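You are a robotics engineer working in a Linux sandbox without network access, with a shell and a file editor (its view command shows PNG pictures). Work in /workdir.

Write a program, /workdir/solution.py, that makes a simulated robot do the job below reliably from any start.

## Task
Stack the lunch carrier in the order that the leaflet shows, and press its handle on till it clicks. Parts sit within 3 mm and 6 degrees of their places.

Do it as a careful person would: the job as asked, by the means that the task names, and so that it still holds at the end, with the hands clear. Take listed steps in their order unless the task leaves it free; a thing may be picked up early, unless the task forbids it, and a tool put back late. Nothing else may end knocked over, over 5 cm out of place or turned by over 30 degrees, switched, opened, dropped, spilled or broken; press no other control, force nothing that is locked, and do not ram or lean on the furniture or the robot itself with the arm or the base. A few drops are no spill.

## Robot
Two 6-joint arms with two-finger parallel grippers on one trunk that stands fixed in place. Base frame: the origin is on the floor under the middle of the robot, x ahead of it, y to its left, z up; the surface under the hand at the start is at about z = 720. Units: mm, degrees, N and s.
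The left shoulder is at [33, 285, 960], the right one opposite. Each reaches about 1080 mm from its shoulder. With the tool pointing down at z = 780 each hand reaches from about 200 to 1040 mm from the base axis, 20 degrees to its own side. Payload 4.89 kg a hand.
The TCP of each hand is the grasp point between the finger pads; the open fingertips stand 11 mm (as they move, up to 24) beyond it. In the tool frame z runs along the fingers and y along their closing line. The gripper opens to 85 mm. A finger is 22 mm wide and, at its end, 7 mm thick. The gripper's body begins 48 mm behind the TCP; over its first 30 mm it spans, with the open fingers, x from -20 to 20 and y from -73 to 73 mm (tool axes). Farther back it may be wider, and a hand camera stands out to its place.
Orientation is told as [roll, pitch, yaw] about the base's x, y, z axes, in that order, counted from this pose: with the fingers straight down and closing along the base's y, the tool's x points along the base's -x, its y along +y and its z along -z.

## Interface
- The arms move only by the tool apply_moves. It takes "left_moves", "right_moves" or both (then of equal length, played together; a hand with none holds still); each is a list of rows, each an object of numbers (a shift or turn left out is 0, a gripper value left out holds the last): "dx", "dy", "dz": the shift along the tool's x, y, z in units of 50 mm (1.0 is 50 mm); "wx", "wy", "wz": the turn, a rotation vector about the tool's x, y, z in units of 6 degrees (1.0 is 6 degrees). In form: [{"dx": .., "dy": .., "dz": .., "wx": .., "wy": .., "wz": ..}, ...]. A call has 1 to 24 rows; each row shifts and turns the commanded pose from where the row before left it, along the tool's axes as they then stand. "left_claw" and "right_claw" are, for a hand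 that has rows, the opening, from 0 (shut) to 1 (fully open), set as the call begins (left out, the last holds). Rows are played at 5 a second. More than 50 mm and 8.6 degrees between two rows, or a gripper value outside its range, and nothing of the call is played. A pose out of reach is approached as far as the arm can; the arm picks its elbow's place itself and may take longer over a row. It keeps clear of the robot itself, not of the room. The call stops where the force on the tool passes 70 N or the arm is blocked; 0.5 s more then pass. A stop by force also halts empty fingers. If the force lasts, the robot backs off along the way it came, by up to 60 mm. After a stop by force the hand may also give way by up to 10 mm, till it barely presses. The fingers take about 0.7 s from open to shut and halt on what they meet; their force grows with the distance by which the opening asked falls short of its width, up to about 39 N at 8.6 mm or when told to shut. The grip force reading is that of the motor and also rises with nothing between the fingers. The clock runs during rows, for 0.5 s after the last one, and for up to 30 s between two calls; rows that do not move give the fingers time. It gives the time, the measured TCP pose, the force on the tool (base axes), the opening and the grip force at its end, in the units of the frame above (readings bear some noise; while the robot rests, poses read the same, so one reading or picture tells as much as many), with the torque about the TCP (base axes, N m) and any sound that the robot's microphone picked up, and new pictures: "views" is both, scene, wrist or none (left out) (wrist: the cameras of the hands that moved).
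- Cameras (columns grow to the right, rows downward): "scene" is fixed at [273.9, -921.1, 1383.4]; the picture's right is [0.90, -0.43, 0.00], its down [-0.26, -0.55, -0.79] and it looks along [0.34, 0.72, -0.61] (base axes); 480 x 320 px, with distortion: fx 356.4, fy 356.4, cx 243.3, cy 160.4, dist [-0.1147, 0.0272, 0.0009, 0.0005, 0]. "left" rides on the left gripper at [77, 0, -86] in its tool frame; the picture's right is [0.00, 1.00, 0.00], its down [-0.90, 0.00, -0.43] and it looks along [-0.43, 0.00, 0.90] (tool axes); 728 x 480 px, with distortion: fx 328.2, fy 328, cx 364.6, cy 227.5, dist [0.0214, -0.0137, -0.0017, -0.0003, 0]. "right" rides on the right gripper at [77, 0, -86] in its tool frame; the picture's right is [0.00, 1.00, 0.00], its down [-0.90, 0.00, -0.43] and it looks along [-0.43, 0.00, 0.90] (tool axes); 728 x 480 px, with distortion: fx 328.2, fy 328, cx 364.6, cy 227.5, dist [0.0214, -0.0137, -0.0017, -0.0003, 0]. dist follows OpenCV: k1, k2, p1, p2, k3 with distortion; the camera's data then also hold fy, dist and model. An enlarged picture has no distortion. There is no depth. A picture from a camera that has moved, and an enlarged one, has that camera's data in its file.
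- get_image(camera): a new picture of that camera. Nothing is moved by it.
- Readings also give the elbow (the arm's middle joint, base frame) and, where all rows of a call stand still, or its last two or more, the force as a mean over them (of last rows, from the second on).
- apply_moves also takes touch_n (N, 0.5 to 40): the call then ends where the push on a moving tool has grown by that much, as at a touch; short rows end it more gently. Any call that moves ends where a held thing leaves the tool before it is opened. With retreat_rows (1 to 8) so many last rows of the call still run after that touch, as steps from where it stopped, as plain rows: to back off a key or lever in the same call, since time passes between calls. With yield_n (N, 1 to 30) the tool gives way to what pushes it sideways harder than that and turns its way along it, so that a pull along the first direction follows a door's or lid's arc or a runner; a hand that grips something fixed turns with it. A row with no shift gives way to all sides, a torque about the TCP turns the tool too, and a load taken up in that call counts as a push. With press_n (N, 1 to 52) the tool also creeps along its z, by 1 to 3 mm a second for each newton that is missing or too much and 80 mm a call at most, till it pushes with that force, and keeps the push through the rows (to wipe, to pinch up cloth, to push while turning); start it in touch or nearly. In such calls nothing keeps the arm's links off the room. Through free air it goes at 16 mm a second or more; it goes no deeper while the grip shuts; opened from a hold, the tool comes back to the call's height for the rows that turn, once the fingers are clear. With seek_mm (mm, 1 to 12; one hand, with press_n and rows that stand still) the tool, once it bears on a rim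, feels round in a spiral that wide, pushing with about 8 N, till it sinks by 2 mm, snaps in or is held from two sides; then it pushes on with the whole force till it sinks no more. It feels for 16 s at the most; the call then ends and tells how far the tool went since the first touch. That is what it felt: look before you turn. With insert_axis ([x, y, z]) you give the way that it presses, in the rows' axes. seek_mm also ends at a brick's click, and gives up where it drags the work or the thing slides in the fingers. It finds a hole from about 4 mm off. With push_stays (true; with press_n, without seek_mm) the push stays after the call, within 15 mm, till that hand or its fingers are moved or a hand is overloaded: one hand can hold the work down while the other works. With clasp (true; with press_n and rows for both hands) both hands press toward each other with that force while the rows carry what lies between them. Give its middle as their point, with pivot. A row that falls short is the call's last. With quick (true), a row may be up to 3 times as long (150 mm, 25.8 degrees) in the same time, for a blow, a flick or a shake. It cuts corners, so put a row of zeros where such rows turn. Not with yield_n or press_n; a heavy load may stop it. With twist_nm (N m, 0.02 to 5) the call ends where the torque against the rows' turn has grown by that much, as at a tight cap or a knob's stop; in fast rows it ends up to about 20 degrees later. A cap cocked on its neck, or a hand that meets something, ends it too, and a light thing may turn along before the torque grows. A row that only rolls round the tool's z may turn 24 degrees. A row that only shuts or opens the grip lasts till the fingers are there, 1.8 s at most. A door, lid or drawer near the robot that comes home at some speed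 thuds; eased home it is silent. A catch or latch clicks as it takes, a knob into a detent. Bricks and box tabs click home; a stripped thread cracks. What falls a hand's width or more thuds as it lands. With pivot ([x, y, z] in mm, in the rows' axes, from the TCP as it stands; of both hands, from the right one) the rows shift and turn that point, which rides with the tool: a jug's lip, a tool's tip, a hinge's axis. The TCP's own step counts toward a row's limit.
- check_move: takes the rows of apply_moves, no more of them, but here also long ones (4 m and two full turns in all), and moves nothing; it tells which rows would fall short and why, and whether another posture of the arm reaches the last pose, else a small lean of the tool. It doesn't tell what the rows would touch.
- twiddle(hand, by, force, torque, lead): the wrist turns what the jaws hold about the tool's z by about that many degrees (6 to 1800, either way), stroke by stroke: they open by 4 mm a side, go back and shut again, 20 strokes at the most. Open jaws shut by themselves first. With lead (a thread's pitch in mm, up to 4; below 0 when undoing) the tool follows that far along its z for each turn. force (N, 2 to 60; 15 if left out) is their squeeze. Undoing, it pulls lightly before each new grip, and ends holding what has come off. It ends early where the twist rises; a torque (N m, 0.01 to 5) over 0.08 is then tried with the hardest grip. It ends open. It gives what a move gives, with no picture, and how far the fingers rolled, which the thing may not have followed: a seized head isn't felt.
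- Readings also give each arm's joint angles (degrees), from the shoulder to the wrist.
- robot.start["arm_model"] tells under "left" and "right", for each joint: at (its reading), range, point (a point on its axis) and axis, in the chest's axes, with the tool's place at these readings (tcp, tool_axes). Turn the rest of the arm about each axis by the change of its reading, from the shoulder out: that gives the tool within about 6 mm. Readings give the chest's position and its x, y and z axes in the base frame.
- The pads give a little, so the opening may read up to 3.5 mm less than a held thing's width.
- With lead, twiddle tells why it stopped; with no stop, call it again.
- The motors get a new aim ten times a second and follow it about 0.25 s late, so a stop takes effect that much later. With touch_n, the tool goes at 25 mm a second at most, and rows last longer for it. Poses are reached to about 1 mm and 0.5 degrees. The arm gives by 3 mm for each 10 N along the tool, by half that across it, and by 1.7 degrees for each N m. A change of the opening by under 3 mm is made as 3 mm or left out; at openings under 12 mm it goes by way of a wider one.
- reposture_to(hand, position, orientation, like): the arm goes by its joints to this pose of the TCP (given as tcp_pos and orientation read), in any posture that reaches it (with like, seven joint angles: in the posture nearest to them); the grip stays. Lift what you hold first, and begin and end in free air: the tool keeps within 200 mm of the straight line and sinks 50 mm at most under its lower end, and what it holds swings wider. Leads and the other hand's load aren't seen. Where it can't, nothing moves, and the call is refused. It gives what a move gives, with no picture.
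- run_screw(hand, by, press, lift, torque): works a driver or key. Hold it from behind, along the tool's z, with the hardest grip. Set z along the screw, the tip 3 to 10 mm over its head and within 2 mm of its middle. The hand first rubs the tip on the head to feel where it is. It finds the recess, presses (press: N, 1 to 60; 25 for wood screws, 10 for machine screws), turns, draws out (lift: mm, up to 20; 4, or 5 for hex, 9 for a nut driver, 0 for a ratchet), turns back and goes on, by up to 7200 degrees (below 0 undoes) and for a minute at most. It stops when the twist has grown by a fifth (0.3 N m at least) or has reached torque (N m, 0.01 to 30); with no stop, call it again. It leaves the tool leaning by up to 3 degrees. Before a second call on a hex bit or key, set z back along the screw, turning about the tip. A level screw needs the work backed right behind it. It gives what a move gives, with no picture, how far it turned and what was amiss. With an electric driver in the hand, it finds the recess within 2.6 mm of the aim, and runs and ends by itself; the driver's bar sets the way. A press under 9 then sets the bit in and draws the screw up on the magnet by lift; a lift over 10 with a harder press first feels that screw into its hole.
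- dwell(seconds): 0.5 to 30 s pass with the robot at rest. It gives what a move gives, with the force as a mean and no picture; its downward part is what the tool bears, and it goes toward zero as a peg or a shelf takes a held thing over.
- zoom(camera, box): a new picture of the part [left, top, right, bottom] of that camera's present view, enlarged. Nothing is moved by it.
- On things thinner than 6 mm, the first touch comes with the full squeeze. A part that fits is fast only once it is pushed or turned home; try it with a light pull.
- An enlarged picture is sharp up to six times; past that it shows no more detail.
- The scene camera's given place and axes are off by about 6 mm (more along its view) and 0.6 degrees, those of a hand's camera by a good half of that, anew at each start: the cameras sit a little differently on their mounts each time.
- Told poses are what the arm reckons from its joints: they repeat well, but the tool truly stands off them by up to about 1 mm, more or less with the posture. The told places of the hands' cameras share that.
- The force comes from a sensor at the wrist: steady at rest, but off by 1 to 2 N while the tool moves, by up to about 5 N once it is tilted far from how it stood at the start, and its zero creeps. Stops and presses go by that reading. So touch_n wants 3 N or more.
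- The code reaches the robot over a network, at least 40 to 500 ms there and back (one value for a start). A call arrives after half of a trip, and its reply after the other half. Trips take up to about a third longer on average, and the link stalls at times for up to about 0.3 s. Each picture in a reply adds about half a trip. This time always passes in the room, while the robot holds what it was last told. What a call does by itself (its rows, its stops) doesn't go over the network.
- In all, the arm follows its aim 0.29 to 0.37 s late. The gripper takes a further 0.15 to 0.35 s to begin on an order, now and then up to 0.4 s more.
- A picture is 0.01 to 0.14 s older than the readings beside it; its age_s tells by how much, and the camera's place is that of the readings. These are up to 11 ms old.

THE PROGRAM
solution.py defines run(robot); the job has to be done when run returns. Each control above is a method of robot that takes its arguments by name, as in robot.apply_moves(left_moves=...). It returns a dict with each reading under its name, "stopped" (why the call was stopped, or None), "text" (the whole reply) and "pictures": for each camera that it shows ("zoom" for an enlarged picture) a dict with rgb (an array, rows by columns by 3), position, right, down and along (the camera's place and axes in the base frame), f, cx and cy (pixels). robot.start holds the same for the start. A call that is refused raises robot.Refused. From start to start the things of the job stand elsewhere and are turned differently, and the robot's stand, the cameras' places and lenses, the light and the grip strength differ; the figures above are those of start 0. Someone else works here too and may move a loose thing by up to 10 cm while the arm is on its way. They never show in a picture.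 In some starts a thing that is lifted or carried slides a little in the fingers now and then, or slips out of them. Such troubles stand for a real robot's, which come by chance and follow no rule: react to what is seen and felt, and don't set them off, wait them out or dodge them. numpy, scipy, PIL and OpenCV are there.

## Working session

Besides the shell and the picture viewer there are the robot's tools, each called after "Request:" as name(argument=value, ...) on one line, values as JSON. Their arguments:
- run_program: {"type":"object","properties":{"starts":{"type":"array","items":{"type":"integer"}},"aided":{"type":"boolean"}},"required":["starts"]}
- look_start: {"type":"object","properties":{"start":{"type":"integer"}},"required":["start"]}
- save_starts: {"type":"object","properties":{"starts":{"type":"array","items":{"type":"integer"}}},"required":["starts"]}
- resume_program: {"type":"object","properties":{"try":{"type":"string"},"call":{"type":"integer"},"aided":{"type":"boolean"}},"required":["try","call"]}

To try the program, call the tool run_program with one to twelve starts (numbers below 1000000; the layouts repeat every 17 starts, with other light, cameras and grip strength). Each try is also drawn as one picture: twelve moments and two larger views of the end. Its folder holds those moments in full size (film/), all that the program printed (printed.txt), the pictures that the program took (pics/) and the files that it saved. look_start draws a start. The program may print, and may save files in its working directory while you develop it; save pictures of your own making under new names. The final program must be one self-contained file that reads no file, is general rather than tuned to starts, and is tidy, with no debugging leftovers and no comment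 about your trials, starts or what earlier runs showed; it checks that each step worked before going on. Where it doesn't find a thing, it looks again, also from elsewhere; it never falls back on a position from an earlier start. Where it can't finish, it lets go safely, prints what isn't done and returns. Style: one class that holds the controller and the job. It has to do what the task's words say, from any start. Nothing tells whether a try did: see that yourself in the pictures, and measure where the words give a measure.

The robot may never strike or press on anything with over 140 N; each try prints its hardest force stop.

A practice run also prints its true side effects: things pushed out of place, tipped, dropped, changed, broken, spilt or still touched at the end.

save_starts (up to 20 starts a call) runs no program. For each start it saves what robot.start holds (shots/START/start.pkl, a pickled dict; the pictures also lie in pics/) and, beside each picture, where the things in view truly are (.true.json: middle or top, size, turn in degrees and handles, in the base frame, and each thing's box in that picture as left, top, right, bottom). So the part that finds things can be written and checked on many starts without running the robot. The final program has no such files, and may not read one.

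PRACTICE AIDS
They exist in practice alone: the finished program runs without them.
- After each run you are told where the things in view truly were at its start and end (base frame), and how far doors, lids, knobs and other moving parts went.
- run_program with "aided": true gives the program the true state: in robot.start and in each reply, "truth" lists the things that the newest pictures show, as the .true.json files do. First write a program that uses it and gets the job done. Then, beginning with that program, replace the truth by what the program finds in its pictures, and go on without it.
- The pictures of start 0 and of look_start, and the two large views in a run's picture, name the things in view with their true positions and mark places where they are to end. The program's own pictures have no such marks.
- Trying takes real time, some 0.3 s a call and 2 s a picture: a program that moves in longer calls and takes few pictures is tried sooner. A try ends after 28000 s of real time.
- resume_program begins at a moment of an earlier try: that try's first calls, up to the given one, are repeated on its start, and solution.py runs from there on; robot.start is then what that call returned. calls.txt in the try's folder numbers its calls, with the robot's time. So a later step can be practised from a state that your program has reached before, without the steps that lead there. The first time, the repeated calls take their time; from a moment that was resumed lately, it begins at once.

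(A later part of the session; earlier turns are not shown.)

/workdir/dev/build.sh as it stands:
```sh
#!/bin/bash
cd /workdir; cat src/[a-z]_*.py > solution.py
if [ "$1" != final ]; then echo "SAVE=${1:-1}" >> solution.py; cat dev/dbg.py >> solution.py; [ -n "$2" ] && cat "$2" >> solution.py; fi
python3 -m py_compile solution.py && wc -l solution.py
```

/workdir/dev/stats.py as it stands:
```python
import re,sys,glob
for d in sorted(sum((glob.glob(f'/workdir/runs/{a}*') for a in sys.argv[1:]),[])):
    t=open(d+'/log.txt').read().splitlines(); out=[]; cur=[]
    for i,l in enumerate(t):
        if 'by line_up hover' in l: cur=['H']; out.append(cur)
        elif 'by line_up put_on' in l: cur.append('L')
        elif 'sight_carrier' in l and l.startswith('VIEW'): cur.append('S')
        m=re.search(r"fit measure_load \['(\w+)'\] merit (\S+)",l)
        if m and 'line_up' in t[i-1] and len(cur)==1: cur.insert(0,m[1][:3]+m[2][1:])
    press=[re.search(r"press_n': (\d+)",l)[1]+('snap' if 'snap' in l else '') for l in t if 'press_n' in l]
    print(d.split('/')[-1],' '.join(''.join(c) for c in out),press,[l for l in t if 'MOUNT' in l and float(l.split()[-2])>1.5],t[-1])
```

```bash
cd /workdir && python3 dev/stats.py 014; grep MOUNT runs/014*/log.txt; for r in 22 24 18; do echo == $r; grep -A14 CORRUPT runs/014_start$r/log.txt | grep "CORRUPT\|fit line_up\|fit confirm\|IDENT\|PRINT" | cut -c1-170; done; awk '/CORRUPT/{c++} c==1' runs/014_start22/log.txt | head -50 | cut -c1-200
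```

```text
014_start18 red.88HSSS red.87HL red.88HSSS red.86HL red.86HLL lid.83HSSS lid.86HL han.71HSSS han.78HL ['15snap'] [] CPU total 68.31450879
014_start22 red.86HSSSSSSSS red.90HL red.88HSSS red.88HL red.90HSSS red.88HL lid.82HL han.76HL ['15', '30snap'] [] CPU total 91.384545932
014_start24 red.87HSSS red.87HL red.89HSSSSS red.88HL red.86HS red.86HL lid.86HSSS lid.86HL han.66HSSS han.68HL ['15', '30snap'] [] CPU total 71.028053668
runs/014_start18/log.txt:MOUNT [ 1.99 -0.76 -4.81  0.17  0.02 -0.16] dis 0.57 5
runs/014_start18/log.txt:MOUNT [-2.39 -0.9  -1.31 -0.22 -0.36  0.21] dis 0.60 5
runs/014_start22/log.txt:MOUNT [ 3.92  2.4  10.14  0.26  0.12  0.12] dis 0.46 5
runs/014_start22/log.txt:MOUNT [-2.96  2.74 -3.72  0.32 -0.6  -0.22] dis 1.24 5
runs/014_start24/log.txt:MOUNT [-1.06  1.74  3.73  0.25 -0.17  0.22] dis 0.66 5
runs/014_start24/log.txt:MOUNT [0.8  2.43 2.1  0.16 0.31 0.11] dis 0.78 5
== 22
CORRUPT (55, -50, 12)
    fit line_up ['frame'] merit 0.05 d [ 4.46 -2.52  0.01 -0.   -0.    0.07] at [ 868.9  -255.86  720.01   99.5     0.  ]
    fit confirm ['frame'] merit 0.05 d [ 4.32  0.05  0.11 -0.   -0.01  7.75] at [ 868.76 -253.29  720.11  107.18    0.01]
  IDENT frame MISSING  ([809.0, -201.0, 819.0], 88.0, 0)
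    fit confirm ['frame'] merit 0.02 d [ 0.48 -0.57  0.05 -0.   -0.    3.16] at [ 864.92 -253.91  720.05  102.58    0.  ]
CORRUPT (-70, 40, -20)
PRINT Trouble: the red slipped out of the right hand.
    fit confirm ['frame'] merit 0.03 d [-1.15  4.39  0.06 -0.    0.05 -2.87] at [ 738.51 -159.07  720.06   64.64    0.05]
  IDENT frame [ 808.72 -202.95  720.06   87.3     0.1 ] 0.81 ([809.0, -201.0, 819.0], 88.0, 0)
    fit confirm ['red'] merit 0.92 d [ 8.36 -0.38 -1.68 -0.01 -0.01 69.72] at [ 552.49 -298.16  718.32   69.72    0.01]
CORRUPT (8, 6, 3)
    fit line_up ['frame'] merit 0.57 d [-6.34 -5.48 -0.19 -0.   -0.    0.31] at [ 810.38 -202.42  719.81   90.6     0.  ]
    fit line_up ['frame'] merit 0.64 d [-2.63  0.28  0.01 -0.   -0.   -1.1 ] at [ 807.75 -202.18  720.01   89.51    0.  ]
CORRUPT (20, 85, 0)
    fit line_up carrier merit -0.12 d [-4.01  2.06 -0.13 -0.   -0.   -0.27] at [ 824.47 -116.08  719.87   89.32    0.  ]
    fit confirm carrier merit -0.08 d [ 2.07 -0.68  0.2   0.03 -0.07 -1.35] at [ 830.55 -118.82  720.2    88.24    0.08]
  IDENT frame [ 810.55 -203.95  718.47   92.02    0.28] 0.86 ([809.0, -202.0, 819.0], 92.0, 0)
    fit confirm carrier merit 0.87 d [ 0.13 -0.97  0.33 -0.27  0.09  0.11] at [ 810.68 -204.92  720.33   92.13    0.29]
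CORRUPT (-40, -30, 15)
    fit line_up carrier merit -0.04 d [-0.11  0.32 -0.03 -0.   -0.   -0.46] at [ 770.27 -234.34  719.97  107.25    0.  ]
    fit confirm carrier merit 0.03 d [-0.8  -2.74  0.21 -0.02  0.    0.81] at [ 769.58 -237.4   720.21  108.52    0.02]
  IDENT frame [ 811.89 -204.36  718.69   92.37    0.14] 0.8 ([810.0, -203.0, 819.0], 93.0, 0)
    fit confirm carrier merit 0.84 d [ 0.08 -0.49 -0.16 -0.16 -0.25  0.3 ] at [ 811.98 -204.85  719.84   92.67    0.29]
== 24
CORRUPT (55, -50, 12)
    fit line_up ['frame'] merit -0.04 d [ 2.01  2.37 -0.04 -0.    0.    0.21] at [ 800.74 -161.46  719.96   31.18    0.  ]
    fit confirm ['frame'] merit 0.04 d [-0.51  0.87  0.    0.01 -0.03 -0.49] at [ 798.22 -162.96  720.     30.47    0.03]
  IDENT frame [ 744.6  -113.71  721.09   18.41    0.17] 0.84 ([744.0, -113.0, 819.0], -161.0, 0)
    fit confirm ['frame'] merit 0.90 d [-0.66  0.37  0.11  0.05  0.16  0.05] at [ 743.93 -113.34  720.11   18.46    0.17]
CORRUPT (-70, 40, -20)
    fit line_up carrier merit 0.10 d [ 5.16  0.42 -0.   -0.    0.   -0.3 ] at [679.52 -73.34 720.    -2.     0.  ]
    fit confirm carrier merit -0.01 d [-1.04  0.61  0.36  0.    0.06  0.18] at [673.32 -73.15 720.36  -1.52   0.06]
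  IDENT frame MISSING  ([744.0, -114.0, 819.0], -162.0, 0)
    fit confirm carrier merit 0.04 d [ 2.14  0.99  0.25 -0.01  0.03 -0.97] at [676.5  -72.78 720.25  -2.67   0.03]
CORRUPT (8, 6, 3)
    fit line_up carrier merit 0.51 d [-3.9  -0.97 -0.09  0.   -0.   -1.  ] at [ 748.01 -109.23  719.91   20.1     0.  ]
    fit confirm carrier merit 0.89 d [-3.39 -4.75 -0.22 -0.13  0.23 -1.99] at [ 744.41 -114.06  719.78   18.11    0.27]
    fit line_up carrier merit 0.84 d [-0.29  0.61 -0.29 -0.    0.   -0.43] at [ 744.12 -113.44  719.71   17.68    0.  ]
CORRUPT (20, 85, 0)
    fit line_up carrier merit -0.04 d [ 5.1  -0.7   0.01 -0.    0.    0.13] at [769.27 -29.69 720.01  18.05   0.  ]
    fit confirm carrier merit 0.03 d [-0.74 -0.45  0.51  0.01  0.    0.64] at [763.43 -29.44 720.51  18.56   0.01]
  IDENT frame [ 744.93 -113.75  719.99   17.95    0.04] 0.9 ([744.0, -114.0, 819.0], -162.0, 0)
    fit confirm carrier merit 0.89 d [-1.39  0.79 -0.39 -0.28  0.13 -0.21] at [ 743.54 -112.96  719.61   17.74    0.31]
CORRUPT (-40, -30, 15)
    fit line_up carrier merit 0.10 d [-0.59  2.06  0.14 -0.   -0.    0.09] at [ 704.78 -141.26  720.14   32.84    0.  ]
    fit confirm carrier merit 0.01 d [ 0.97 -0.1   0.11 -0.   -0.03  1.49] at [ 706.34 -143.43  720.11   34.25    0.03]
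  IDENT frame [ 742.43 -112.02  720.41   18.14    0.06] 0.72 ([744.0, -114.0, 819.0], -162.0, 0)
    fit confirm carrier merit 0.86 d [ 0.86  0.4  -0.   -0.13  0.06 -0.33] at [ 743.29 -111.62  720.     17.81    0.14]
== 18
CORRUPT (55, -50, 12)
    fit line_up ['frame'] merit 0.01 d [-4.78  2.79 -0.06 -0.   -0.   -0.03] at [ 805.09 -283.69  719.94  175.44    0.  ]
    fit confirm ['frame'] merit 0.05 d [-1.24  1.68  0.18 -0.   -0.05 -2.48] at [ 808.63 -284.8   720.18  172.98    0.05]
  IDENT frame [ 756.56 -237.25  720.61  163.48    0.16] 0.8 ([756.0, -235.0, 819.0], 163.0, 0)
    fit confirm ['frame'] merit 0.93 d [-0.29  0.65  1.35  0.1   0.15 -0.23] at [ 756.27 -236.6   721.35  163.25    0.18]
CORRUPT (-70, 40, -20)
    fit line_up carrier merit 0.13 d [-8.35 -3.39 -0.05  0.    0.    0.02] at [ 677.3  -198.46  719.95  143.      0.  ]
    fit confirm carrier merit -0.04 d [-0.    0.58 -2.84  0.02 -0.1  -1.69] at [ 685.65 -194.48  717.16  141.3     0.11]
  IDENT frame [ 755.53 -233.68  719.02  163.01    0.07] 0.82 ([756.0, -234.0, 819.0], 163.0, 0)
    fit confirm carrier merit 0.92 d [ 0.21 -0.28 -0.43  0.06  0.19 -0.06] at [ 755.74 -233.96  719.57  162.94    0.2 ]
CORRUPT (8, 6, 3)
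    fit line_up carrier merit 0.57 d [-5.08 -0.33 -0.13 -0.   -0.    0.06] at [ 758.13 -229.51  719.87  167.03    0.  ]
    fit line_up carrier merit 0.66 d [-2.43 -5.43  0.02 -0.   -0.   -0.3 ] at [ 755.63 -234.92  720.02  166.72    0.  ]
CORRUPT (20, 85, 0)
    fit line_up carrier merit -0.01 d [ 4.4  -0.92 -0.01  0.    0.   -0.03] at [ 779.92 -151.21  719.99  165.38    0.  ]
    fit confirm carrier merit -0.06 d [ 0.92 -0.35 -0.15 -0.03  0.03  1.2 ] at [ 776.44 -150.64  719.85  166.62    0.04]
  IDENT frame [ 755.23 -233.6   718.65  164.95    0.03] 0.8 ([755.0, -234.0, 819.0], 164.0, 0)
    fit confirm carrier merit 0.84 d [-0.07 -0.45 -1.14 -0.   -0.03 -0.25] at [ 755.16 -234.04  718.86  164.71    0.03]
CORRUPT (-40, -30, 15)
    fit line_up carrier merit 0.15 d [-2.88  2.33  0.01 -0.   -0.    0.06] at [ 713.35 -262.78  720.01 -179.35    0.  ]
    fit confirm carrier merit 0.11 d [ 0.45  1.53 -1.32  0.    0.02 -3.24] at [ 716.69 -263.57  718.68  177.34    0.02]
  IDENT frame [ 756.16 -236.28  718.73  165.08    0.01] 0.87 ([755.0, -234.0, 819.0], 164.0, 0)
    fit confirm carrier merit 0.88 d [-1.03 -0.15  0.54  0.18  0.06 -0.22] at [ 755.13 -236.43  720.54  164.85    0.19]
CORRUPT (55, -50, 12)
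  t=170.0 r put_on/hover/travel n=26 [811.8, -262.2, 1001.2] [0.3, -0.3, -80.5] err 0.6 0.20 F [0.0, 0.0, -2.6] w 4.7   
VIEW 28 right t=170.0 by line_up hover
    fit measure_load ['red'] merit 0.86 d [-1.11 -1.44 -2.34 -0.19  0.23 -5.86] at [ 864.51 -255.11  934.01   93.63    0.2 ]
    fit line_up ['frame'] merit 0.05 d [ 4.46 -2.52  0.01 -0.   -0.    0.07] at [ 868.9  -255.86  720.01   99.5     0.  ]
  t=172.1 r hover/line_up/settle n=3 [813.5, -265.9, 1002.5] [0.5, -0.2, -74.9] err 0.4 0.28 F [-0.2, -0.1, -2.9] w 4.7   
  t=175.3 r hover/sight_carrier/travel n=11 [672.8, -356.2, 1012.4] [0.4, -0.1, -74.4] err 0.9 0.30 F [0.4, 0.2, -2.7] w 4.7   
VIEW 29 right t=175.3 by look_at sight_carrier
    fit confirm ['frame'] merit 0.05 d [ 4.32  0.05  0.11 -0.   -0.01  7.75] at [ 868.76 -253.29  720.11  107.18    0.01]
VIEW 30 right t=175.3 by sight_carrier hover
  IDENT frame MISSING  ([809.0, -201.0, 819.0], 88.0, 0)
  cpu 0.3
  t=178.5 r hover/sight_carrier/travel n=5 [671.7, -356.3, 1036.8] [0.4, -0.1, -74.4] err 0.5 0.30 F [0.3, 0.0, -2.2] w 4.7   
VIEW 31 right t=178.5 by look_at sight_carrier
    fit confirm ['frame'] merit 0.02 d [ 0.48 -0.57  0.05 -0.   -0.    3.16] at [ 864.92 -253.91  720.05  102.58    0.  ]
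VIEW 32 right t=178.5 by sight_carrier hover
  IDENT frame MISSING  ([809.0, -201.0, 819.0], 88.0, 0)
  cpu 0.3
  t=182.2 r hover/sight_carrier/travel n=8 [645.5, -260.6, 1062.4] [0.5, 0.2, -74.9] err 0.9 0.33 F [-0.2, 0.3, -2.7] w 4.7   
VIEW 33 right t=182.2 by look_at sight_carrier
    fit confirm ['frame'] merit 0.04 d [-4.66 -4.63 -0.03 -0.05 -0.   -1.35] at [ 859.78 -257.97  719.97   98.07    0.05]
VIEW 34 right t=182.2 by sight_carrier hover
  IDENT frame MISSING  ([809.0, -201.0, 819.0], 88.0, 0)
  cpu 0.4
  t=185.5 r hover/sight_carrier/travel n=6 [658.4, -308.9, 1086.9] [0.5, 0.2, -74.9] err 0.6 0.33 F [0.5, -0.5, -2.5] w 4.7   
VIEW 35 right t=185.5 by look_at sight_carrier
    fit confirm ['frame'] merit -0.06 d [ 4.99  4.19  0.21 -0.05 -0.01  0.99] at [ 869.43 -249.15  720.21  100.42    0.05]
VIEW 36 right t=185.5 by sight_carrier hover
  IDENT frame MISSING  ([809.0, -201.0, 819.0], 88.0, 0)
  cpu 0.4
PRINT Trouble: the carrier is not to be seen.
  t=191.3 r clear_hands/set_down/travel n=17 [572.3, -462.6, 836.7] [0.5, 0.2, -73.9] err 0.5 0.33 F [0.1, -0.7, -2.1] w 4.7   
VIEW 37 right t=191.3 by set_down clear_hands
    fit measure_load ['red'] merit 0.90 d [ 0.26 -0.28 -0.39 -0.26 -0.08 -0.19] at [ 624.19 -449.35  769.2    99.95    0.11]
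  t=193.1 r clear_hands/set_down/settle n=2 [572.3, -462.6, 837.0] [0.5, 0.2, -73.9] err 0.4 0.11 F [0.3, -0.7, -2.0] w 4.7   
  t=195.7 r feel_towards/<genexpr>/line n=9 [572.9, -462.9, 795.3] [0.5, 0.2, -73.9] err 0.4 0.11 F [0.2, 0.2, -2.0] w 4.7 {'touch_n': 6}  
  t=198.6 r feel_towards/<genexpr>/line n=14 [572.8, -462.7, 784.6] [0.5, 0.2, -73.9] err 9.4 0.11 F [-0.1, 0.0, -2.5] w 4.7 {'touch_n': 3.5} stopped in row 11 (right hand): the force on the tool chan
  t=200.4 r set_down/release/set_fingers n=3 [572.9, -462.7, 784.8] [0.5, 0.2, -74.0] err 0.2 0.10 F [0.0, -0.1, -0.6] w 22.0 {'right_claw': 0.25882352941176473}  
  t=202.3 r set_down/rise/line n=5 [572.7, -462.5, 854.6] [0.6, 0.2, -74.0] err 0.2 0.13 F [0.3, 0.2, -0.1] w 22.0   
  t=206.0 r find/go_to_see/travel n=14 [796.3, -267.0, 1013.5] [0.2, -4.9, 11.8] err 0.8 0.25 F [-0.6, 0.5, 0.1] w 22.0   
VIEW 38 right t=206.0 by find install
    fit confirm ['frame'] merit -0.05 d [-0.47 -1.08 -0.44  0.03  0.03 -0.64] at [ 863.98 -254.42  719.56   98.79    0.04]
  IDENT frame [ 809.66 -203.45  719.93   87.51    0.04] 0.84 ([809.0, -201.0, 819.0], 88.0, 0)
  cpu 0.4
    fit take_stock ['red'] merit 0.94 d [ 0.58  0.33 -1.1  -0.01  0.02 -0.13] at [ 839.57 -448.96  718.9    22.49    0.02]
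    fit take_stock ['handle'] merit 0.77 d [ 0.38  0.18  0.31  0.01  0.   -0.08] at [758.39  25.92 736.54 177.58  99.99]
    fit take_stock ['red'] merit 0.83 d [ 1.72 -7.68  0.21  0.03  0.02 -0.29] at [902.93 195.93 720.21  41.57   0.03]
  t=210.3 r find/go_to_see/travel n=10 [617.6, -448.1, 1019.7] [-0.1, 8.3, -3.0] err 0.8 0.32 F [0.0, 0.0, -0.4] w 22.0   
VIEW 39 right t=210.3 by find fetch
    fit confirm ['red'] merit 0.91 d [ 0.18  0.35 -1.31 -0.   -0.   -0.01] at [ 624.07 -448.97  718.69  100.02    0.  ]
```

```bash
cd /workdir && dev/build.sh 1; df -h /workdir | tail -1
```

```text
1602 solution.py
/dev/vda        252G  3.2G   78G   4% /
```

Request:
run_program(starts=[25,26,27,28,29,30,31,32,33,34,35,36], aided=true)

```text
start 25: the program ran to its end; ended at 540 s after 228 calls; force stops 0; side effects: none; picture: runs/015_start25/film.png
truly, at the start (base frame, mm): lunch carrier frame middle [613.0, -229.0, 819.0], turned 154.0 degrees; red lunch tin middle [476.0, -422.0, 747.0], turned -141.0 degrees; blue lunch tin middle [753.0, 174.0, 747.0], turned 82.0 degrees; yellow lunch tin middle [689.0, -537.0, 747.0], turned -114.0 degrees; lunch carrier lid middle [642.0, 2.0, 736.0], turned -67.0 degrees; lunch carrier handle middle [443.0, -25.0, 732.0], turned -177.0 degrees; leaflet middle [866.0, -205.0, 853.0], turned -91.0 degrees
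truly, at the end (base frame, mm): lunch carrier frame middle [612.0, -227.0, 819.0], turned 154.0 degrees; red lunch tin middle [611.0, -227.0, 751.0], turned 155.0 degrees; blue lunch tin middle [611.0, -226.0, 800.0], turned -26.0 degrees; yellow lunch tin middle [611.0, -227.0, 849.0], turned -25.0 degrees; lunch carrier lid middle [612.0, -227.0, 887.0], turned -92.0 degrees; lunch carrier handle middle [612.0, -227.0, 929.0], turned 155.0 degrees
Trouble: the handle slipped out of the right hand.
Done: red, blue, yellow, lid, handle are stacked, and the handle holds.

start 26: the program ran to its end; ended at 441 s after 208 calls; force stops 0; side effects: none; picture: runs/015_start26/film.png
truly, at the start (base frame, mm): lunch carrier frame middle [754.0, -143.0, 819.0], turned -91.0 degrees; red lunch tin middle [546.0, -387.0, 747.0], turned -64.0 degrees; blue lunch tin middle [807.0, 136.0, 747.0], turned -107.0 degrees; yellow lunch tin middle [838.0, -466.0, 747.0], turned 61.0 degrees; lunch carrier lid middle [545.0, 13.0, 736.0], turned 103.0 degrees; lunch carrier handle middle [877.0, -13.0, 732.0], turned -3.0 degrees
truly, at the end (base frame, mm): lunch carrier frame middle [759.0, -139.0, 819.0], turned -92.0 degrees; red lunch tin middle [760.0, -139.0, 751.0], turned -92.0 degrees; blue lunch tin middle [759.0, -140.0, 800.0], turned -92.0 degrees; yellow lunch tin middle [760.0, -140.0, 849.0], turned 88.0 degrees; lunch carrier lid middle [760.0, -138.0, 887.0], turned 71.0 degrees; lunch carrier handle middle [759.0, -139.0, 929.0], turned 88.0 degrees
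Done: red, blue, yellow, lid, handle are stacked, and the handle holds.

start 27: the program ran to its end; ended at 504 s after 239 calls; force stops 0; side effects: none; picture: runs/015_start27/film.png
truly, at the start (base frame, mm): lunch carrier frame middle [777.0, -135.0, 819.0], turned -89.0 degrees; red lunch tin middle [600.0, -389.0, 747.0], turned -102.0 degrees; blue lunch tin middle [661.0, 113.0, 747.0], turned -41.0 degrees; yellow lunch tin middle [794.0, -398.0, 747.0], turned 151.0 degrees; lunch carrier lid middle [596.0, -95.0, 736.0], turned 144.0 degrees; lunch carrier handle middle [856.0, 248.0, 732.0], turned 41.0 degrees
truly, at the end (base frame, mm): lunch carrier frame middle [778.0, -135.0, 819.0], turned -90.0 degrees; red lunch tin middle [778.0, -136.0, 751.0], turned -90.0 degrees; blue lunch tin middle [779.0, -136.0, 800.0], turned -90.0 degrees; yellow lunch tin middle [779.0, -136.0, 849.0], turned -89.0 degrees; lunch carrier lid middle [778.0, -136.0, 888.0], turned 145.0 degrees; lunch carrier handle middle [778.0, -135.0, 929.0], turned 90.0 degrees
Trouble: the red slipped out of the right hand.
Trouble: the red slipped out of the right hand.
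Done: red, blue, yellow, lid, handle are stacked, and the handle holds.

start 28: the program ran to its end; ended at 736 s after 357 calls; force stops 0; side effects: none; picture: runs/015_start28/film.png
truly, at the start (base frame, mm): lunch carrier frame middle [689.0, -286.0, 819.0], turned 83.0 degrees; red lunch tin middle [507.0, -375.0, 747.0], turned -130.0 degrees; blue lunch tin middle [702.0, 152.0, 747.0], turned -1.0 degrees; yellow lunch tin middle [670.0, -624.0, 747.0], turned 118.0 degrees; lunch carrier lid middle [507.0, 32.0, 736.0], turned -103.0 degrees; lunch carrier handle middle [680.0, -17.0, 732.0], turned -141.0 degrees; leaflet middle [914.0, -200.0, 853.0], turned -90.0 degrees
truly, at the end (base frame, mm): lunch carrier frame middle [694.0, -288.0, 819.0], turned 86.0 degrees; red lunch tin middle [694.0, -288.0, 751.0], turned -93.0 degrees; blue lunch tin middle [695.0, -289.0, 800.0], turned -94.0 degrees; yellow lunch tin middle [695.0, -288.0, 849.0], turned 86.0 degrees; lunch carrier lid middle [695.0, -289.0, 887.0], turned -131.0 degrees; lunch carrier handle middle [694.0, -288.0, 929.0], turned 86.0 degrees
Trouble: the red is no longer where it was.
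Trouble: the blue slipped out of the right hand.
Trouble: the blue slipped out of the right hand.
Trouble: the lid slipped out of the right hand.
Trouble: the handle slipped out of the left hand.
Trouble: the handle does not go on.
Done: red, blue, yellow, lid, handle are stacked, and the handle holds.

start 29: the program ran to its end; ended at 858 s after 353 calls; force stops 0; side effects: none; picture: runs/015_start29/film.png
truly, at the start (base frame, mm): lunch carrier frame middle [749.0, -210.0, 819.0], turned -113.0 degrees; red lunch tin middle [665.0, -524.0, 747.0], turned 33.0 degrees; blue lunch tin middle [833.0, 195.0, 747.0], turned 126.0 degrees; yellow lunch tin middle [956.0, -468.0, 747.0], turned -96.0 degrees; lunch carrier lid middle [536.0, -19.0, 736.0], turned -140.0 degrees; lunch carrier handle middle [813.0, -66.0, 732.0], turned 6.0 degrees; leaflet middle [1012.0, -144.0, 853.0], turned -92.0 degrees
truly, at the end (base frame, mm): lunch carrier frame middle [750.0, -210.0, 819.0], turned -113.0 degrees; red lunch tin middle [751.0, -211.0, 751.0], turned 67.0 degrees; blue lunch tin middle [751.0, -211.0, 800.0], turned 67.0 degrees; yellow lunch tin middle [750.0, -211.0, 849.0], turned -114.0 degrees; lunch carrier lid middle [752.0, -211.0, 887.0], turned -162.0 degrees; lunch carrier handle middle [735.0, -129.0, 732.0], turned 27.0 degrees
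Trouble: the red slipped out of the right hand.
Trouble: the blue is no longer where it was.
Trouble: the blue slipped out of the right hand.
Trouble: the blue slipped out of the right hand.
Trouble: the handle slipped out of the left hand.
Trouble: the left hand met something on its way to the handle.
Trouble: the left hand met something on its way to the handle.
Trouble: the left hand met something on its way to the handle.
Trouble: the left hand met something on its way to the handle.
Trouble: the left hand met something on its way to the handle.
Trouble: the left hand met something on its way to the handle.
Trouble: the left hand met something on its way to the handle.
Trouble: the left hand met something on its way to the handle.
Not done. Still to fit: handle.

start 30: the program ran to its end; ended at 709 s after 319 calls; force stops 0; side effects: none; picture: runs/015_start30/film.png
truly, at the start (base frame, mm): lunch carrier frame middle [830.0, -274.0, 819.0], turned -85.0 degrees; red lunch tin middle [661.0, -238.0, 747.0], turned 73.0 degrees; blue lunch tin middle [789.0, 267.0, 747.0], turned 173.0 degrees; yellow lunch tin middle [827.0, -526.0, 747.0], turned -96.0 degrees; lunch carrier lid middle [704.0, -58.0, 736.0], turned -79.0 degrees; lunch carrier handle middle [838.0, 45.0, 732.0], turned 92.0 degrees
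truly, at the end (base frame, mm): lunch carrier frame middle [830.0, -274.0, 819.0], turned -86.0 degrees; red lunch tin middle [831.0, -274.0, 751.0], turned 94.0 degrees; blue lunch tin middle [831.0, -274.0, 800.0], turned 95.0 degrees; yellow lunch tin middle [831.0, -275.0, 849.0], turned -85.0 degrees; lunch carrier lid middle [832.0, -274.0, 887.0], turned -101.0 degrees; lunch carrier handle middle [830.0, -274.0, 929.0], turned 95.0 degrees
Trouble: the handle slipped out of the left hand.
Trouble: the handle slipped out of the left hand.
Trouble: the handle slipped out of the left hand.
Trouble: the handle slipped out of the right hand.
Trouble: the handle slipped out of the right hand.
Done: red, blue, yellow, lid, handle are stacked, and the handle holds.

start 31: the program ran to its end; ended at 491 s after 203 calls; force stops 0; side effects: none; picture: runs/015_start31/film.png
truly, at the start (base frame, mm): lunch carrier frame middle [587.0, -254.0, 819.0], turned 91.0 degrees; red lunch tin middle [760.0, -331.0, 747.0], turned 140.0 degrees; blue lunch tin middle [712.0, 222.0, 747.0], turned -34.0 degrees; yellow lunch tin middle [690.0, -602.0, 747.0], turned -133.0 degrees; lunch carrier lid middle [564.0, 32.0, 736.0], turned 15.0 degrees; lunch carrier handle middle [783.0, -87.0, 732.0], turned -82.0 degrees
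truly, at the end (base frame, mm): lunch carrier frame middle [585.0, -254.0, 819.0], turned 91.0 degrees; red lunch tin middle [586.0, -253.0, 751.0], turned 91.0 degrees; blue lunch tin middle [584.0, -253.0, 800.0], turned -89.0 degrees; yellow lunch tin middle [585.0, -253.0, 849.0], turned -90.0 degrees; lunch carrier lid middle [585.0, -253.0, 889.0], turned -14.0 degrees; lunch carrier handle middle [585.0, -254.0, 929.0], turned 90.0 degrees
Done: red, blue, yellow, lid, handle are stacked, and the handle holds.

start 32: the program ran to its end; ended at 491 s after 218 calls; force stops 0; side effects: none; picture: runs/015_start32/film.png
truly, at the start (base frame, mm): lunch carrier frame middle [859.0, -224.0, 819.0], turned -64.0 degrees; red lunch tin middle [654.0, -446.0, 747.0], turned -51.0 degrees; blue lunch tin middle [827.0, 228.0, 747.0], turned -29.0 degrees; yellow lunch tin middle [859.0, -610.0, 747.0], turned 28.0 degrees; lunch carrier lid middle [626.0, -241.0, 736.0], turned 147.0 degrees; lunch carrier handle middle [692.0, -47.0, 732.0], turned 50.0 degrees
truly, at the end (base frame, mm): lunch carrier frame middle [859.0, -222.0, 819.0], turned -64.0 degrees; red lunch tin middle [859.0, -222.0, 751.0], turned -64.0 degrees; blue lunch tin middle [858.0, -222.0, 800.0], turned -64.0 degrees; yellow lunch tin middle [859.0, -221.0, 849.0], turned 116.0 degrees; lunch carrier lid middle [859.0, -222.0, 887.0], turned 143.0 degrees; lunch carrier handle middle [859.0, -222.0, 929.0], turned -64.0 degrees
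Done: red, blue, yellow, lid, handle are stacked, and the handle holds.

start 33: the program ran to its end; ended at 508 s after 236 calls; force stops 0; side effects: none; picture: runs/015_start33/film.png
truly, at the start (base frame, mm): lunch carrier frame middle [673.0, -184.0, 819.0], turned 158.0 degrees; red lunch tin middle [715.0, -520.0, 747.0], turned 107.0 degrees; blue lunch tin middle [886.0, 148.0, 747.0], turned 90.0 degrees; yellow lunch tin middle [943.0, -536.0, 747.0], turned -87.0 degrees; lunch carrier lid middle [684.0, 63.0, 736.0], turned -175.0 degrees; lunch carrier handle middle [839.0, -90.0, 732.0], turned -94.0 degrees
truly, at the end (base frame, mm): lunch carrier frame middle [672.0, -184.0, 819.0], turned 158.0 degrees; red lunch tin middle [672.0, -184.0, 751.0], turned 158.0 degrees; blue lunch tin middle [671.0, -184.0, 800.0], turned -22.0 degrees; yellow lunch tin middle [671.0, -185.0, 849.0], turned -22.0 degrees; lunch carrier lid middle [672.0, -185.0, 887.0], turned 160.0 degrees; lunch carrier handle middle [672.0, -184.0, 929.0], turned -22.0 degrees
Trouble: the red slipped out of the right hand.
Done: red, blue, yellow, lid, handle are stacked, and the handle holds.

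start 34: the program ran to its end; ended at 470 s after 197 calls; force stops 0; side effects: none; picture: runs/015_start34/film.png
truly, at the start (base frame, mm): lunch carrier frame middle [791.0, -210.0, 819.0], turned -150.0 degrees; red lunch tin middle [587.0, -283.0, 747.0], turned -121.0 degrees; blue lunch tin middle [805.0, 66.0, 747.0], turned 28.0 degrees; yellow lunch tin middle [695.0, -519.0, 747.0], turned 49.0 degrees; lunch carrier lid middle [591.0, -17.0, 736.0], turned 177.0 degrees; lunch carrier handle middle [814.0, -73.0, 745.0], turned -16.0 degrees
truly, at the end (base frame, mm): lunch carrier frame middle [793.0, -210.0, 819.0], turned -150.0 degrees; red lunch tin middle [793.0, -210.0, 751.0], turned -150.0 degrees; blue lunch tin middle [793.0, -210.0, 800.0], turned 31.0 degrees; yellow lunch tin middle [793.0, -210.0, 849.0], turned 30.0 degrees; lunch carrier lid middle [793.0, -210.0, 887.0], turned 147.0 degrees; lunch carrier handle middle [793.0, -210.0, 929.0], turned 30.0 degrees
Trouble: the lid is no longer where it was.
Done: red, blue, yellow, lid, handle are stacked, and the handle holds.

start 35: the program ran to its end; ended at 468 s after 214 calls; force stops 0; side effects: none; picture: runs/015_start35/film.png
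truly, at the start (base frame, mm): lunch carrier frame middle [756.0, -235.0, 819.0], turned 163.0 degrees; red lunch tin middle [636.0, -453.0, 747.0], turned -159.0 degrees; blue lunch tin middle [557.0, 64.0, 747.0], turned 125.0 degrees; yellow lunch tin middle [909.0, -499.0, 747.0], turned -86.0 degrees; lunch carrier lid middle [764.0, -15.0, 736.0], turned 48.0 degrees; lunch carrier handle middle [604.0, -242.0, 732.0], turned -88.0 degrees; leaflet middle [1004.0, -163.0, 853.0], turned -93.0 degrees
truly, at the end (base frame, mm): lunch carrier frame middle [755.0, -235.0, 819.0], turned 164.0 degrees; red lunch tin middle [754.0, -235.0, 751.0], turned 164.0 degrees; blue lunch tin middle [755.0, -235.0, 800.0], turned 165.0 degrees; yellow lunch tin middle [754.0, -235.0, 849.0], turned -15.0 degrees; lunch carrier lid middle [755.0, -235.0, 887.0], turned 29.0 degrees; lunch carrier handle middle [755.0, -235.0, 929.0], turned -16.0 degrees
Trouble: the handle slipped out of the right hand.
Done: red, blue, yellow, lid, handle are stacked, and the handle holds.

start 36: the program ran to its end; ended at 640 s after 300 calls; force stops 0; side effects: none; picture: runs/015_start36/film.png
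truly, at the start (base frame, mm): lunch carrier frame middle [749.0, -312.0, 819.0], turned 6.0 degrees; red lunch tin middle [564.0, -351.0, 747.0], turned -168.0 degrees; blue lunch tin middle [819.0, 130.0, 747.0], turned 6.0 degrees; yellow lunch tin middle [692.0, -556.0, 747.0], turned -159.0 degrees; lunch carrier lid middle [566.0, 125.0, 736.0], turned 128.0 degrees; lunch carrier handle middle [609.0, -111.0, 732.0], turned 141.0 degrees
truly, at the end (base frame, mm): lunch carrier frame middle [749.0, -312.0, 819.0], turned 4.0 degrees; red lunch tin middle [748.0, -312.0, 751.0], turned -176.0 degrees; blue lunch tin middle [748.0, -312.0, 800.0], turned 4.0 degrees; yellow lunch tin middle [749.0, -312.0, 849.0], turned -176.0 degrees; lunch carrier lid middle [749.0, -313.0, 887.0], turned 105.0 degrees; lunch carrier handle middle [749.0, -312.0, 929.0], turned -176.0 degrees
Trouble: the red slipped out of the right hand.
Trouble: the red slipped out of the right hand.
Trouble: the lid slipped out of the right hand.
Trouble: the handle slipped out of the right hand.
Trouble: the handle slipped out of the left hand.
Done: red, blue, yellow, lid, handle are stacked, and the handle holds.
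```

```bash
cd /workdir; python3 dev/stats.py 015; awk '/handle slipped/{c++} c>=1' runs/015_start29/log.txt | head -75 | cut -c1-230
```

```text
015_start25 red.87HL red.87HL red.88HL lid.86HL han.79HL ['15snap'] [] CPU total 65.963890087
015_start26 red.86HL red.87HL red.87HL lid.88HL han.74HLL ['15', '30snap'] [] CPU total 62.537427622
015_start27 red.87HL red.88HL red.86HL lid.79HL han.75HL ['15snap'] [] CPU total 78.173945094
015_start28 red.83HS red.84HL red.87HL red.86HL lid.83HL han.82HLLLLLL han.75HLLLL ['15', '30snap'] [] CPU total 101.016681014
015_start29 red.85HS red.85HL red.87HL red.85HL lid.83HLL [] [] CPU total 113.233534905
015_start30 red.89HL red.87HL red.83HL lid.86HL han.69HL ['15snap'] [] CPU total 81.804504851
015_start31 red.89HL red.88HL red.90HL lid.87HL han.72HL ['15', '30snap'] [] CPU total 59.709527027
015_start32 red.89HL red.88HL red.87HL lid.89HL han.68HL ['15snap'] [] CPU total 63.137311926
015_start33 red.86HL red.86HL red.85HL lid.81HL han.76HLLL ['15snap'] [] CPU total 82.951328517
015_start34 red.82HL red.88HL red.86HL lid.84HL han.69HL ['15', '30snap'] [] CPU total 69.57166465
015_start35 red.87HL red.91HL red.88HL lid.82HL han.68HL ['15snap'] [] CPU total 64.126707956
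015_start36 red.87HL red.87HL red.89HL lid.90HL han.70HL ['15snap'] [] CPU total 70.492055886
PRINT Trouble: the handle slipped out of the left hand.
  t=557.7 l install/clear_hands/line n=6 [631.3, 8.3, 848.4] [-25.2, -0.1, 2.5] err 0.5 0.14 F [-1.9, -1.5, 0.0] w 0.0   
  t=562.2 l make_way/park/travel n=18 [429.7, 519.7, 1059.2] [0.1, 0.1, 0.0] err 0.9 0.14 F [0.3, -0.9, 0.2] w 0.0   
  t=566.2 r find/go_to_see/travel n=15 [743.3, -212.9, 1025.1] [0.1, 7.9, 16.8] err 1.0 0.14 F [-1.1, -0.2, -0.9] w 45.6   
VIEW 80 right t=566.2 by find install
    fit confirm carrier merit 0.76 d [ 0.1  -0.06  1.68 -0.02 -0.04 -0.03] at [ 750.45 -212.05  721.68   66.3     0.04]
    fit take_stock ['handle'] merit 0.01 d [ 0.84 -2.26  0.63  0.    0.   -0.46] at [670.36 -17.27 720.63  -0.46   0.01]
  IDENT handle [ 746.18 -152.74  735.81 -152.8   100.  ] 0.72 ([735.0, -129.0, 732.0], 27.0, 100)
  cpu 0.3
  t=570.3 r find/go_to_see/travel n=6 [727.7, -132.5, 1010.0] [0.1, 8.0, 23.2] err 1.4 0.10 F [-0.9, -0.2, -0.6] w 45.6   
VIEW 81 right t=570.3 by find fetch
    fit confirm ['handle'] merit 0.83 d [ 0.06  0.6  -1.16 -0.01 -0.    0.06] at [ 746.24 -152.14  735.07 -152.74  100.01]
  t=574.9 r make_way/park/travel n=16 [430.1, -520.7, 1059.5] [0.3, 0.0, 0.3] err 0.9 0.42 F [0.1, -0.3, -0.2] w 45.6   
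  t=580.6 l take/approach/travel n=23 [678.1, -163.1, 821.3] [-0.1, -10.1, -62.9] err 0.4 0.22 F [-0.3, 0.1, -0.2] w 28.0 {'left_claw': 0.32941176470588235}  
VIEW 82 left t=580.6 by look_at approach
    fit confirm ['handle'] merit 0.72 d [-0.08  1.67 -1.11  0.23 -0.05  0.31] at [ 746.16 -150.48  735.12 -152.43   99.82]
  t=583.8 l feel_towards/<genexpr>/line n=11 [679.3, -162.2, 791.2] [0.0, -10.2, -62.4] err 13.4 0.20 F [-0.9, -0.3, 1.1] w 28.0 {'touch_n': 4} stopped in row 10 (left hand): the force on the tool changed by as much as was asked; 
PRINT Trouble: the left hand met something on its way to the handle.
  t=585.6 l install/clear_hands/line n=5 [674.1, -154.2, 840.8] [-0.1, -10.1, -62.4] err 1.2 0.14 F [-0.5, -0.4, 0.4] w 28.0   
  t=588.9 l clear_hands/rise/line n=12 [674.2, -154.7, 1010.9] [-0.1, -10.1, -62.4] err 0.8 0.11 F [-0.7, -0.3, -0.1] w 28.0   
  t=594.0 l make_way/park/travel n=21 [430.2, 519.8, 1061.8] [0.0, 0.1, -0.1] err 1.8 0.14 F [0.1, -0.7, -0.3] w 28.0   
  t=597.8 r is_seated/go_to_see/travel n=14 [729.1, -216.1, 1105.6] [0.3, -5.2, 17.0] err 1.9 0.44 F [-0.5, -0.5, 0.3] w 45.6   
VIEW 83 right t=597.8 by is_seated install
    fit is_seated ['handle'] merit 0.06 d [-3.18  2.12  1.52 -1.25 -1.08 -1.78] at [ 747.27 -209.92  905.52   64.51    1.65]
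  t=600.9 r is_seated/go_to_see/travel n=9 [731.4, -201.7, 1105.8] [0.1, -4.8, -27.9] err 1.3 0.41 F [-0.5, -0.8, -0.7] w 45.6   
VIEW 84 right t=600.9 by is_seated install
    fit is_seated ['handle'] merit -0.06 d [-1.47  2.4   4.53  0.08 -1.38  1.12] at [ 748.98 -209.65  908.53   67.43    1.38]
  t=604.1 r find/go_to_see/travel n=9 [743.5, -213.3, 1024.5] [0.0, 8.1, 17.0] err 0.5 0.26 F [-0.7, -0.1, -0.3] w 45.6   
VIEW 85 right t=604.1 by find install
    fit confirm carrier merit 0.80 d [ 0.03 -0.2   1.97 -0.03 -0.01  0.  ] at [ 750.48 -212.25  721.97   66.3     0.03]
    fit take_stock ['handle'] merit 0.70 d [-0.17 -2.07 -0.46 -0.    0.01 -0.23] at [ 746.   -152.49  735.77 -152.66  100.  ]
  t=607.8 r find/go_to_see/travel n=6 [727.8, -129.8, 1008.8] [0.0, 8.1, 23.2] err 1.2 0.18 F [-1.4, -0.2, 0.1] w 45.6   
VIEW 86 right t=607.8 by find fetch
    fit confirm ['handle'] merit 0.82 d [ 0.08 -1.48 -1.11 -0.01 -0.   -0.3 ] at [ 746.25 -151.89  735.11 -152.73  100.01]
  t=612.4 r make_way/park/travel n=16 [430.4, -519.9, 1059.4] [0.0, 0.2, 0.1] err 0.7 0.22 F [-0.4, -0.1, -0.3] w 45.6   
  t=618.0 l take/approach/travel n=23 [678.1, -162.4, 821.7] [0.2, -9.7, -62.9] err 0.7 0.39 F [-0.2, -0.1, 0.4] w 28.0 {'left_claw': 0.32941176470588235}  
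VIEW 87 left t=618.0 by look_at approach
    fit confirm ['handle'] merit 0.72 d [-0.22  1.42 -1.14  0.21 -0.04  0.32] at [ 746.03 -150.47  735.08 -152.42   99.83]
  t=621.3 l feel_towards/<genexpr>/line n=11 [678.3, -162.1, 791.1] [0.4, -10.0, -62.6] err 13.3 0.41 F [-0.6, -0.7, 0.5] w 28.0 {'touch_n': 4} stopped in row 11 (left hand): the force on the tool changed by as much as was asked; 
PRINT Trouble: the left hand met something on its way to the handle.
  t=623.1 l install/clear_hands/line n=5 [674.2, -154.4, 839.8] [0.3, -9.9, -62.5] err 0.6 0.16 F [-0.6, -0.6, -0.2] w 28.0   
  t=626.4 l clear_hands/rise/line n=12 [674.6, -153.9, 1011.6] [0.3, -9.9, -62.5] err 0.9 0.12 F [-1.0, -0.6, 0.0] w 28.0   
  t=631.5 l make_way/park/travel n=21 [430.5, 520.4, 1059.9] [0.0, 0.1, 0.0] err 0.6 0.10 F [-0.4, -0.6, 0.3] w 28.0   
  t=635.3 r is_seated/go_to_see/travel n=14 [730.0, -216.7, 1104.3] [0.1, -4.8, 16.7] err 1.3 0.23 F [0.1, -0.7, 0.1] w 45.6   
VIEW 88 right t=635.3 by is_seated install
    fit is_seated ['handle'] merit -0.01 d [-0.66  1.29  3.57 -0.93 -1.42 -0.96] at [ 749.82 -210.96  907.57   65.34    1.69]
  t=638.4 r is_seated/go_to_see/travel n=9 [732.2, -201.8, 1104.7] [-0.1, -5.0, -28.0] err 0.6 0.26 F [-0.2, 0.3, 0.6] w 45.6   
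VIEW 89 right t=638.4 by is_seated install
    fit is_seated ['handle'] merit 0.00 d [ 1.89 -0.01 -1.38  0.65  1.25 -1.93] at [ 752.37 -212.26  902.62   64.37    1.41]
  t=641.6 r find/go_to_see/travel n=9 [743.9, -213.3, 1024.6] [-0.1, 7.8, 16.7] err 0.4 0.23 F [-0.9, 0.0, -0.6] w 45.6   
VIEW 90 right t=641.6 by find install
    fit confirm carrier merit 0.80 d [ 0.33 -0.35  2.11 -0.04 -0.01 -0.07] at [ 750.81 -212.59  722.11   66.23    0.04]
    fit take_stock ['handle'] merit 0.69 d [ 0.26 -2.45 -0.32 -0.    0.01 -0.37] at [ 746.3  -152.86  735.91 -152.79  100.  ]
  t=645.3 r find/go_to_see/travel n=6 [728.2, -130.7, 1007.8] [-0.1, 7.9, 23.4] err 0.7 0.15 F [-0.7, -0.5, -0.3] w 45.6   
VIEW 91 right t=645.3 by find fetch
    fit confirm ['handle'] merit 0.84 d [ 0.31 -1.58 -1.33 -0.01  0.   -0.24] at [ 746.36 -151.99  734.9  -152.65  100.01]
  t=650.0 r make_way/park/travel n=16 [430.4, -520.2, 1060.2] [0.0, 0.2, -0.2] err 0.5 0.28 F [-0.4, 0.1, -0.5] w 45.6   
  t=655.6 l take/approach/travel n=23 [678.2, -163.1, 822.0] [-0.2, -9.9, -62.4] err 0.6 0.31 F [-0.8, -0.5, 0.8] w 28.0 {'left_claw': 0.32941176470588235}  
VIEW 92 left t=655.6 by look_at approach
    fit confirm ['handle'] merit 0.73 d [-0.18  1.37 -0.96  0.22 -0.04  0.25] at [ 746.17 -150.62  735.27 -152.41   99.83]
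  t=658.8 l feel_towards/<genexpr>/line n=11 [678.3, -162.2, 791.0] [-0.1, -10.1, -62.5] err 13.2 0.18 F [-1.3, -0.2, 1.8] w 28.0 {'touch_n': 4} stopped in row 11 (left hand): the force on the tool changed by as much as was asked;
PRINT Trouble: the left hand met something on its way to the handle.
  t=660.9 l install/clear_hands/line n=6 [673.7, -154.7, 840.1] [-0.1, -10.1, -62.5] err 0.7 0.00 F [-0.1, -0.6, 0.2] w 28.0   
  t=664.1 l clear_hands/rise/line n=12 [674.8, -154.4, 1010.7] [-0.1, -10.1, -62.4] err 0.7 0.10 F [-0.5, -0.3, 0.1] w 28.0   
  t=669.2 l make_way/park/travel n=21 [430.1, 519.2, 1060.8] [0.1, 0.2, 0.0] err 1.1 0.22 F [0.4, -0.9, -0.5] w 28.0   
  t=673.0 r is_seated/go_to_see/travel n=14 [732.5, -218.7, 1104.5] [0.1, -5.0, 16.5] err 2.1 0.24 F [0.3, 0.1, 0.1] w 45.6   
VIEW 93 right t=673.0 by is_seated install
    fit is_seated ['handle'] merit -0.03 d [-1.21  0.11  1.89 -2.05 -1.91 -0.9 ] at [ 749.59 -212.49  905.89   65.3     2.8 ]
  t=676.2 r is_seated/go_to_see/travel n=9 [733.6, -202.8, 1104.3] [-0.2, -4.7, -28.1] err 1.4 0.39 F [0.0, -0.4, 0.5] w 45.6   
VIEW 94 right t=676.2 by is_seated install
    fit is_seated ['handle'] merit -0.01 d [-0.68 -0.07  6.1  -0.01 -0.87 -1.21] at [ 750.12 -212.66  910.1    65.03    0.87]
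  t=679.4 r find/go_to_see/travel n=9 [745.2, -214.4, 1024.3] [-0.1, 8.2, 16.4] err 1.1 0.37 F [-1.1, -0.2, -0.4] w 45.6   
VIEW 95 right t=679.4 by find install
    fit confirm carrier merit 0.81 d [-0.06  0.14  1.83 -0.03 -0.01  0.01] at [ 750.74 -212.45  721.83   66.25    0.03]
    fit take_stock ['handle'] merit 0.71 d [ 0.02 -2.15 -0.48 -0.01  0.01 -0.43] at [ 746.2  -152.7   735.75 -152.83  100.  ]
```

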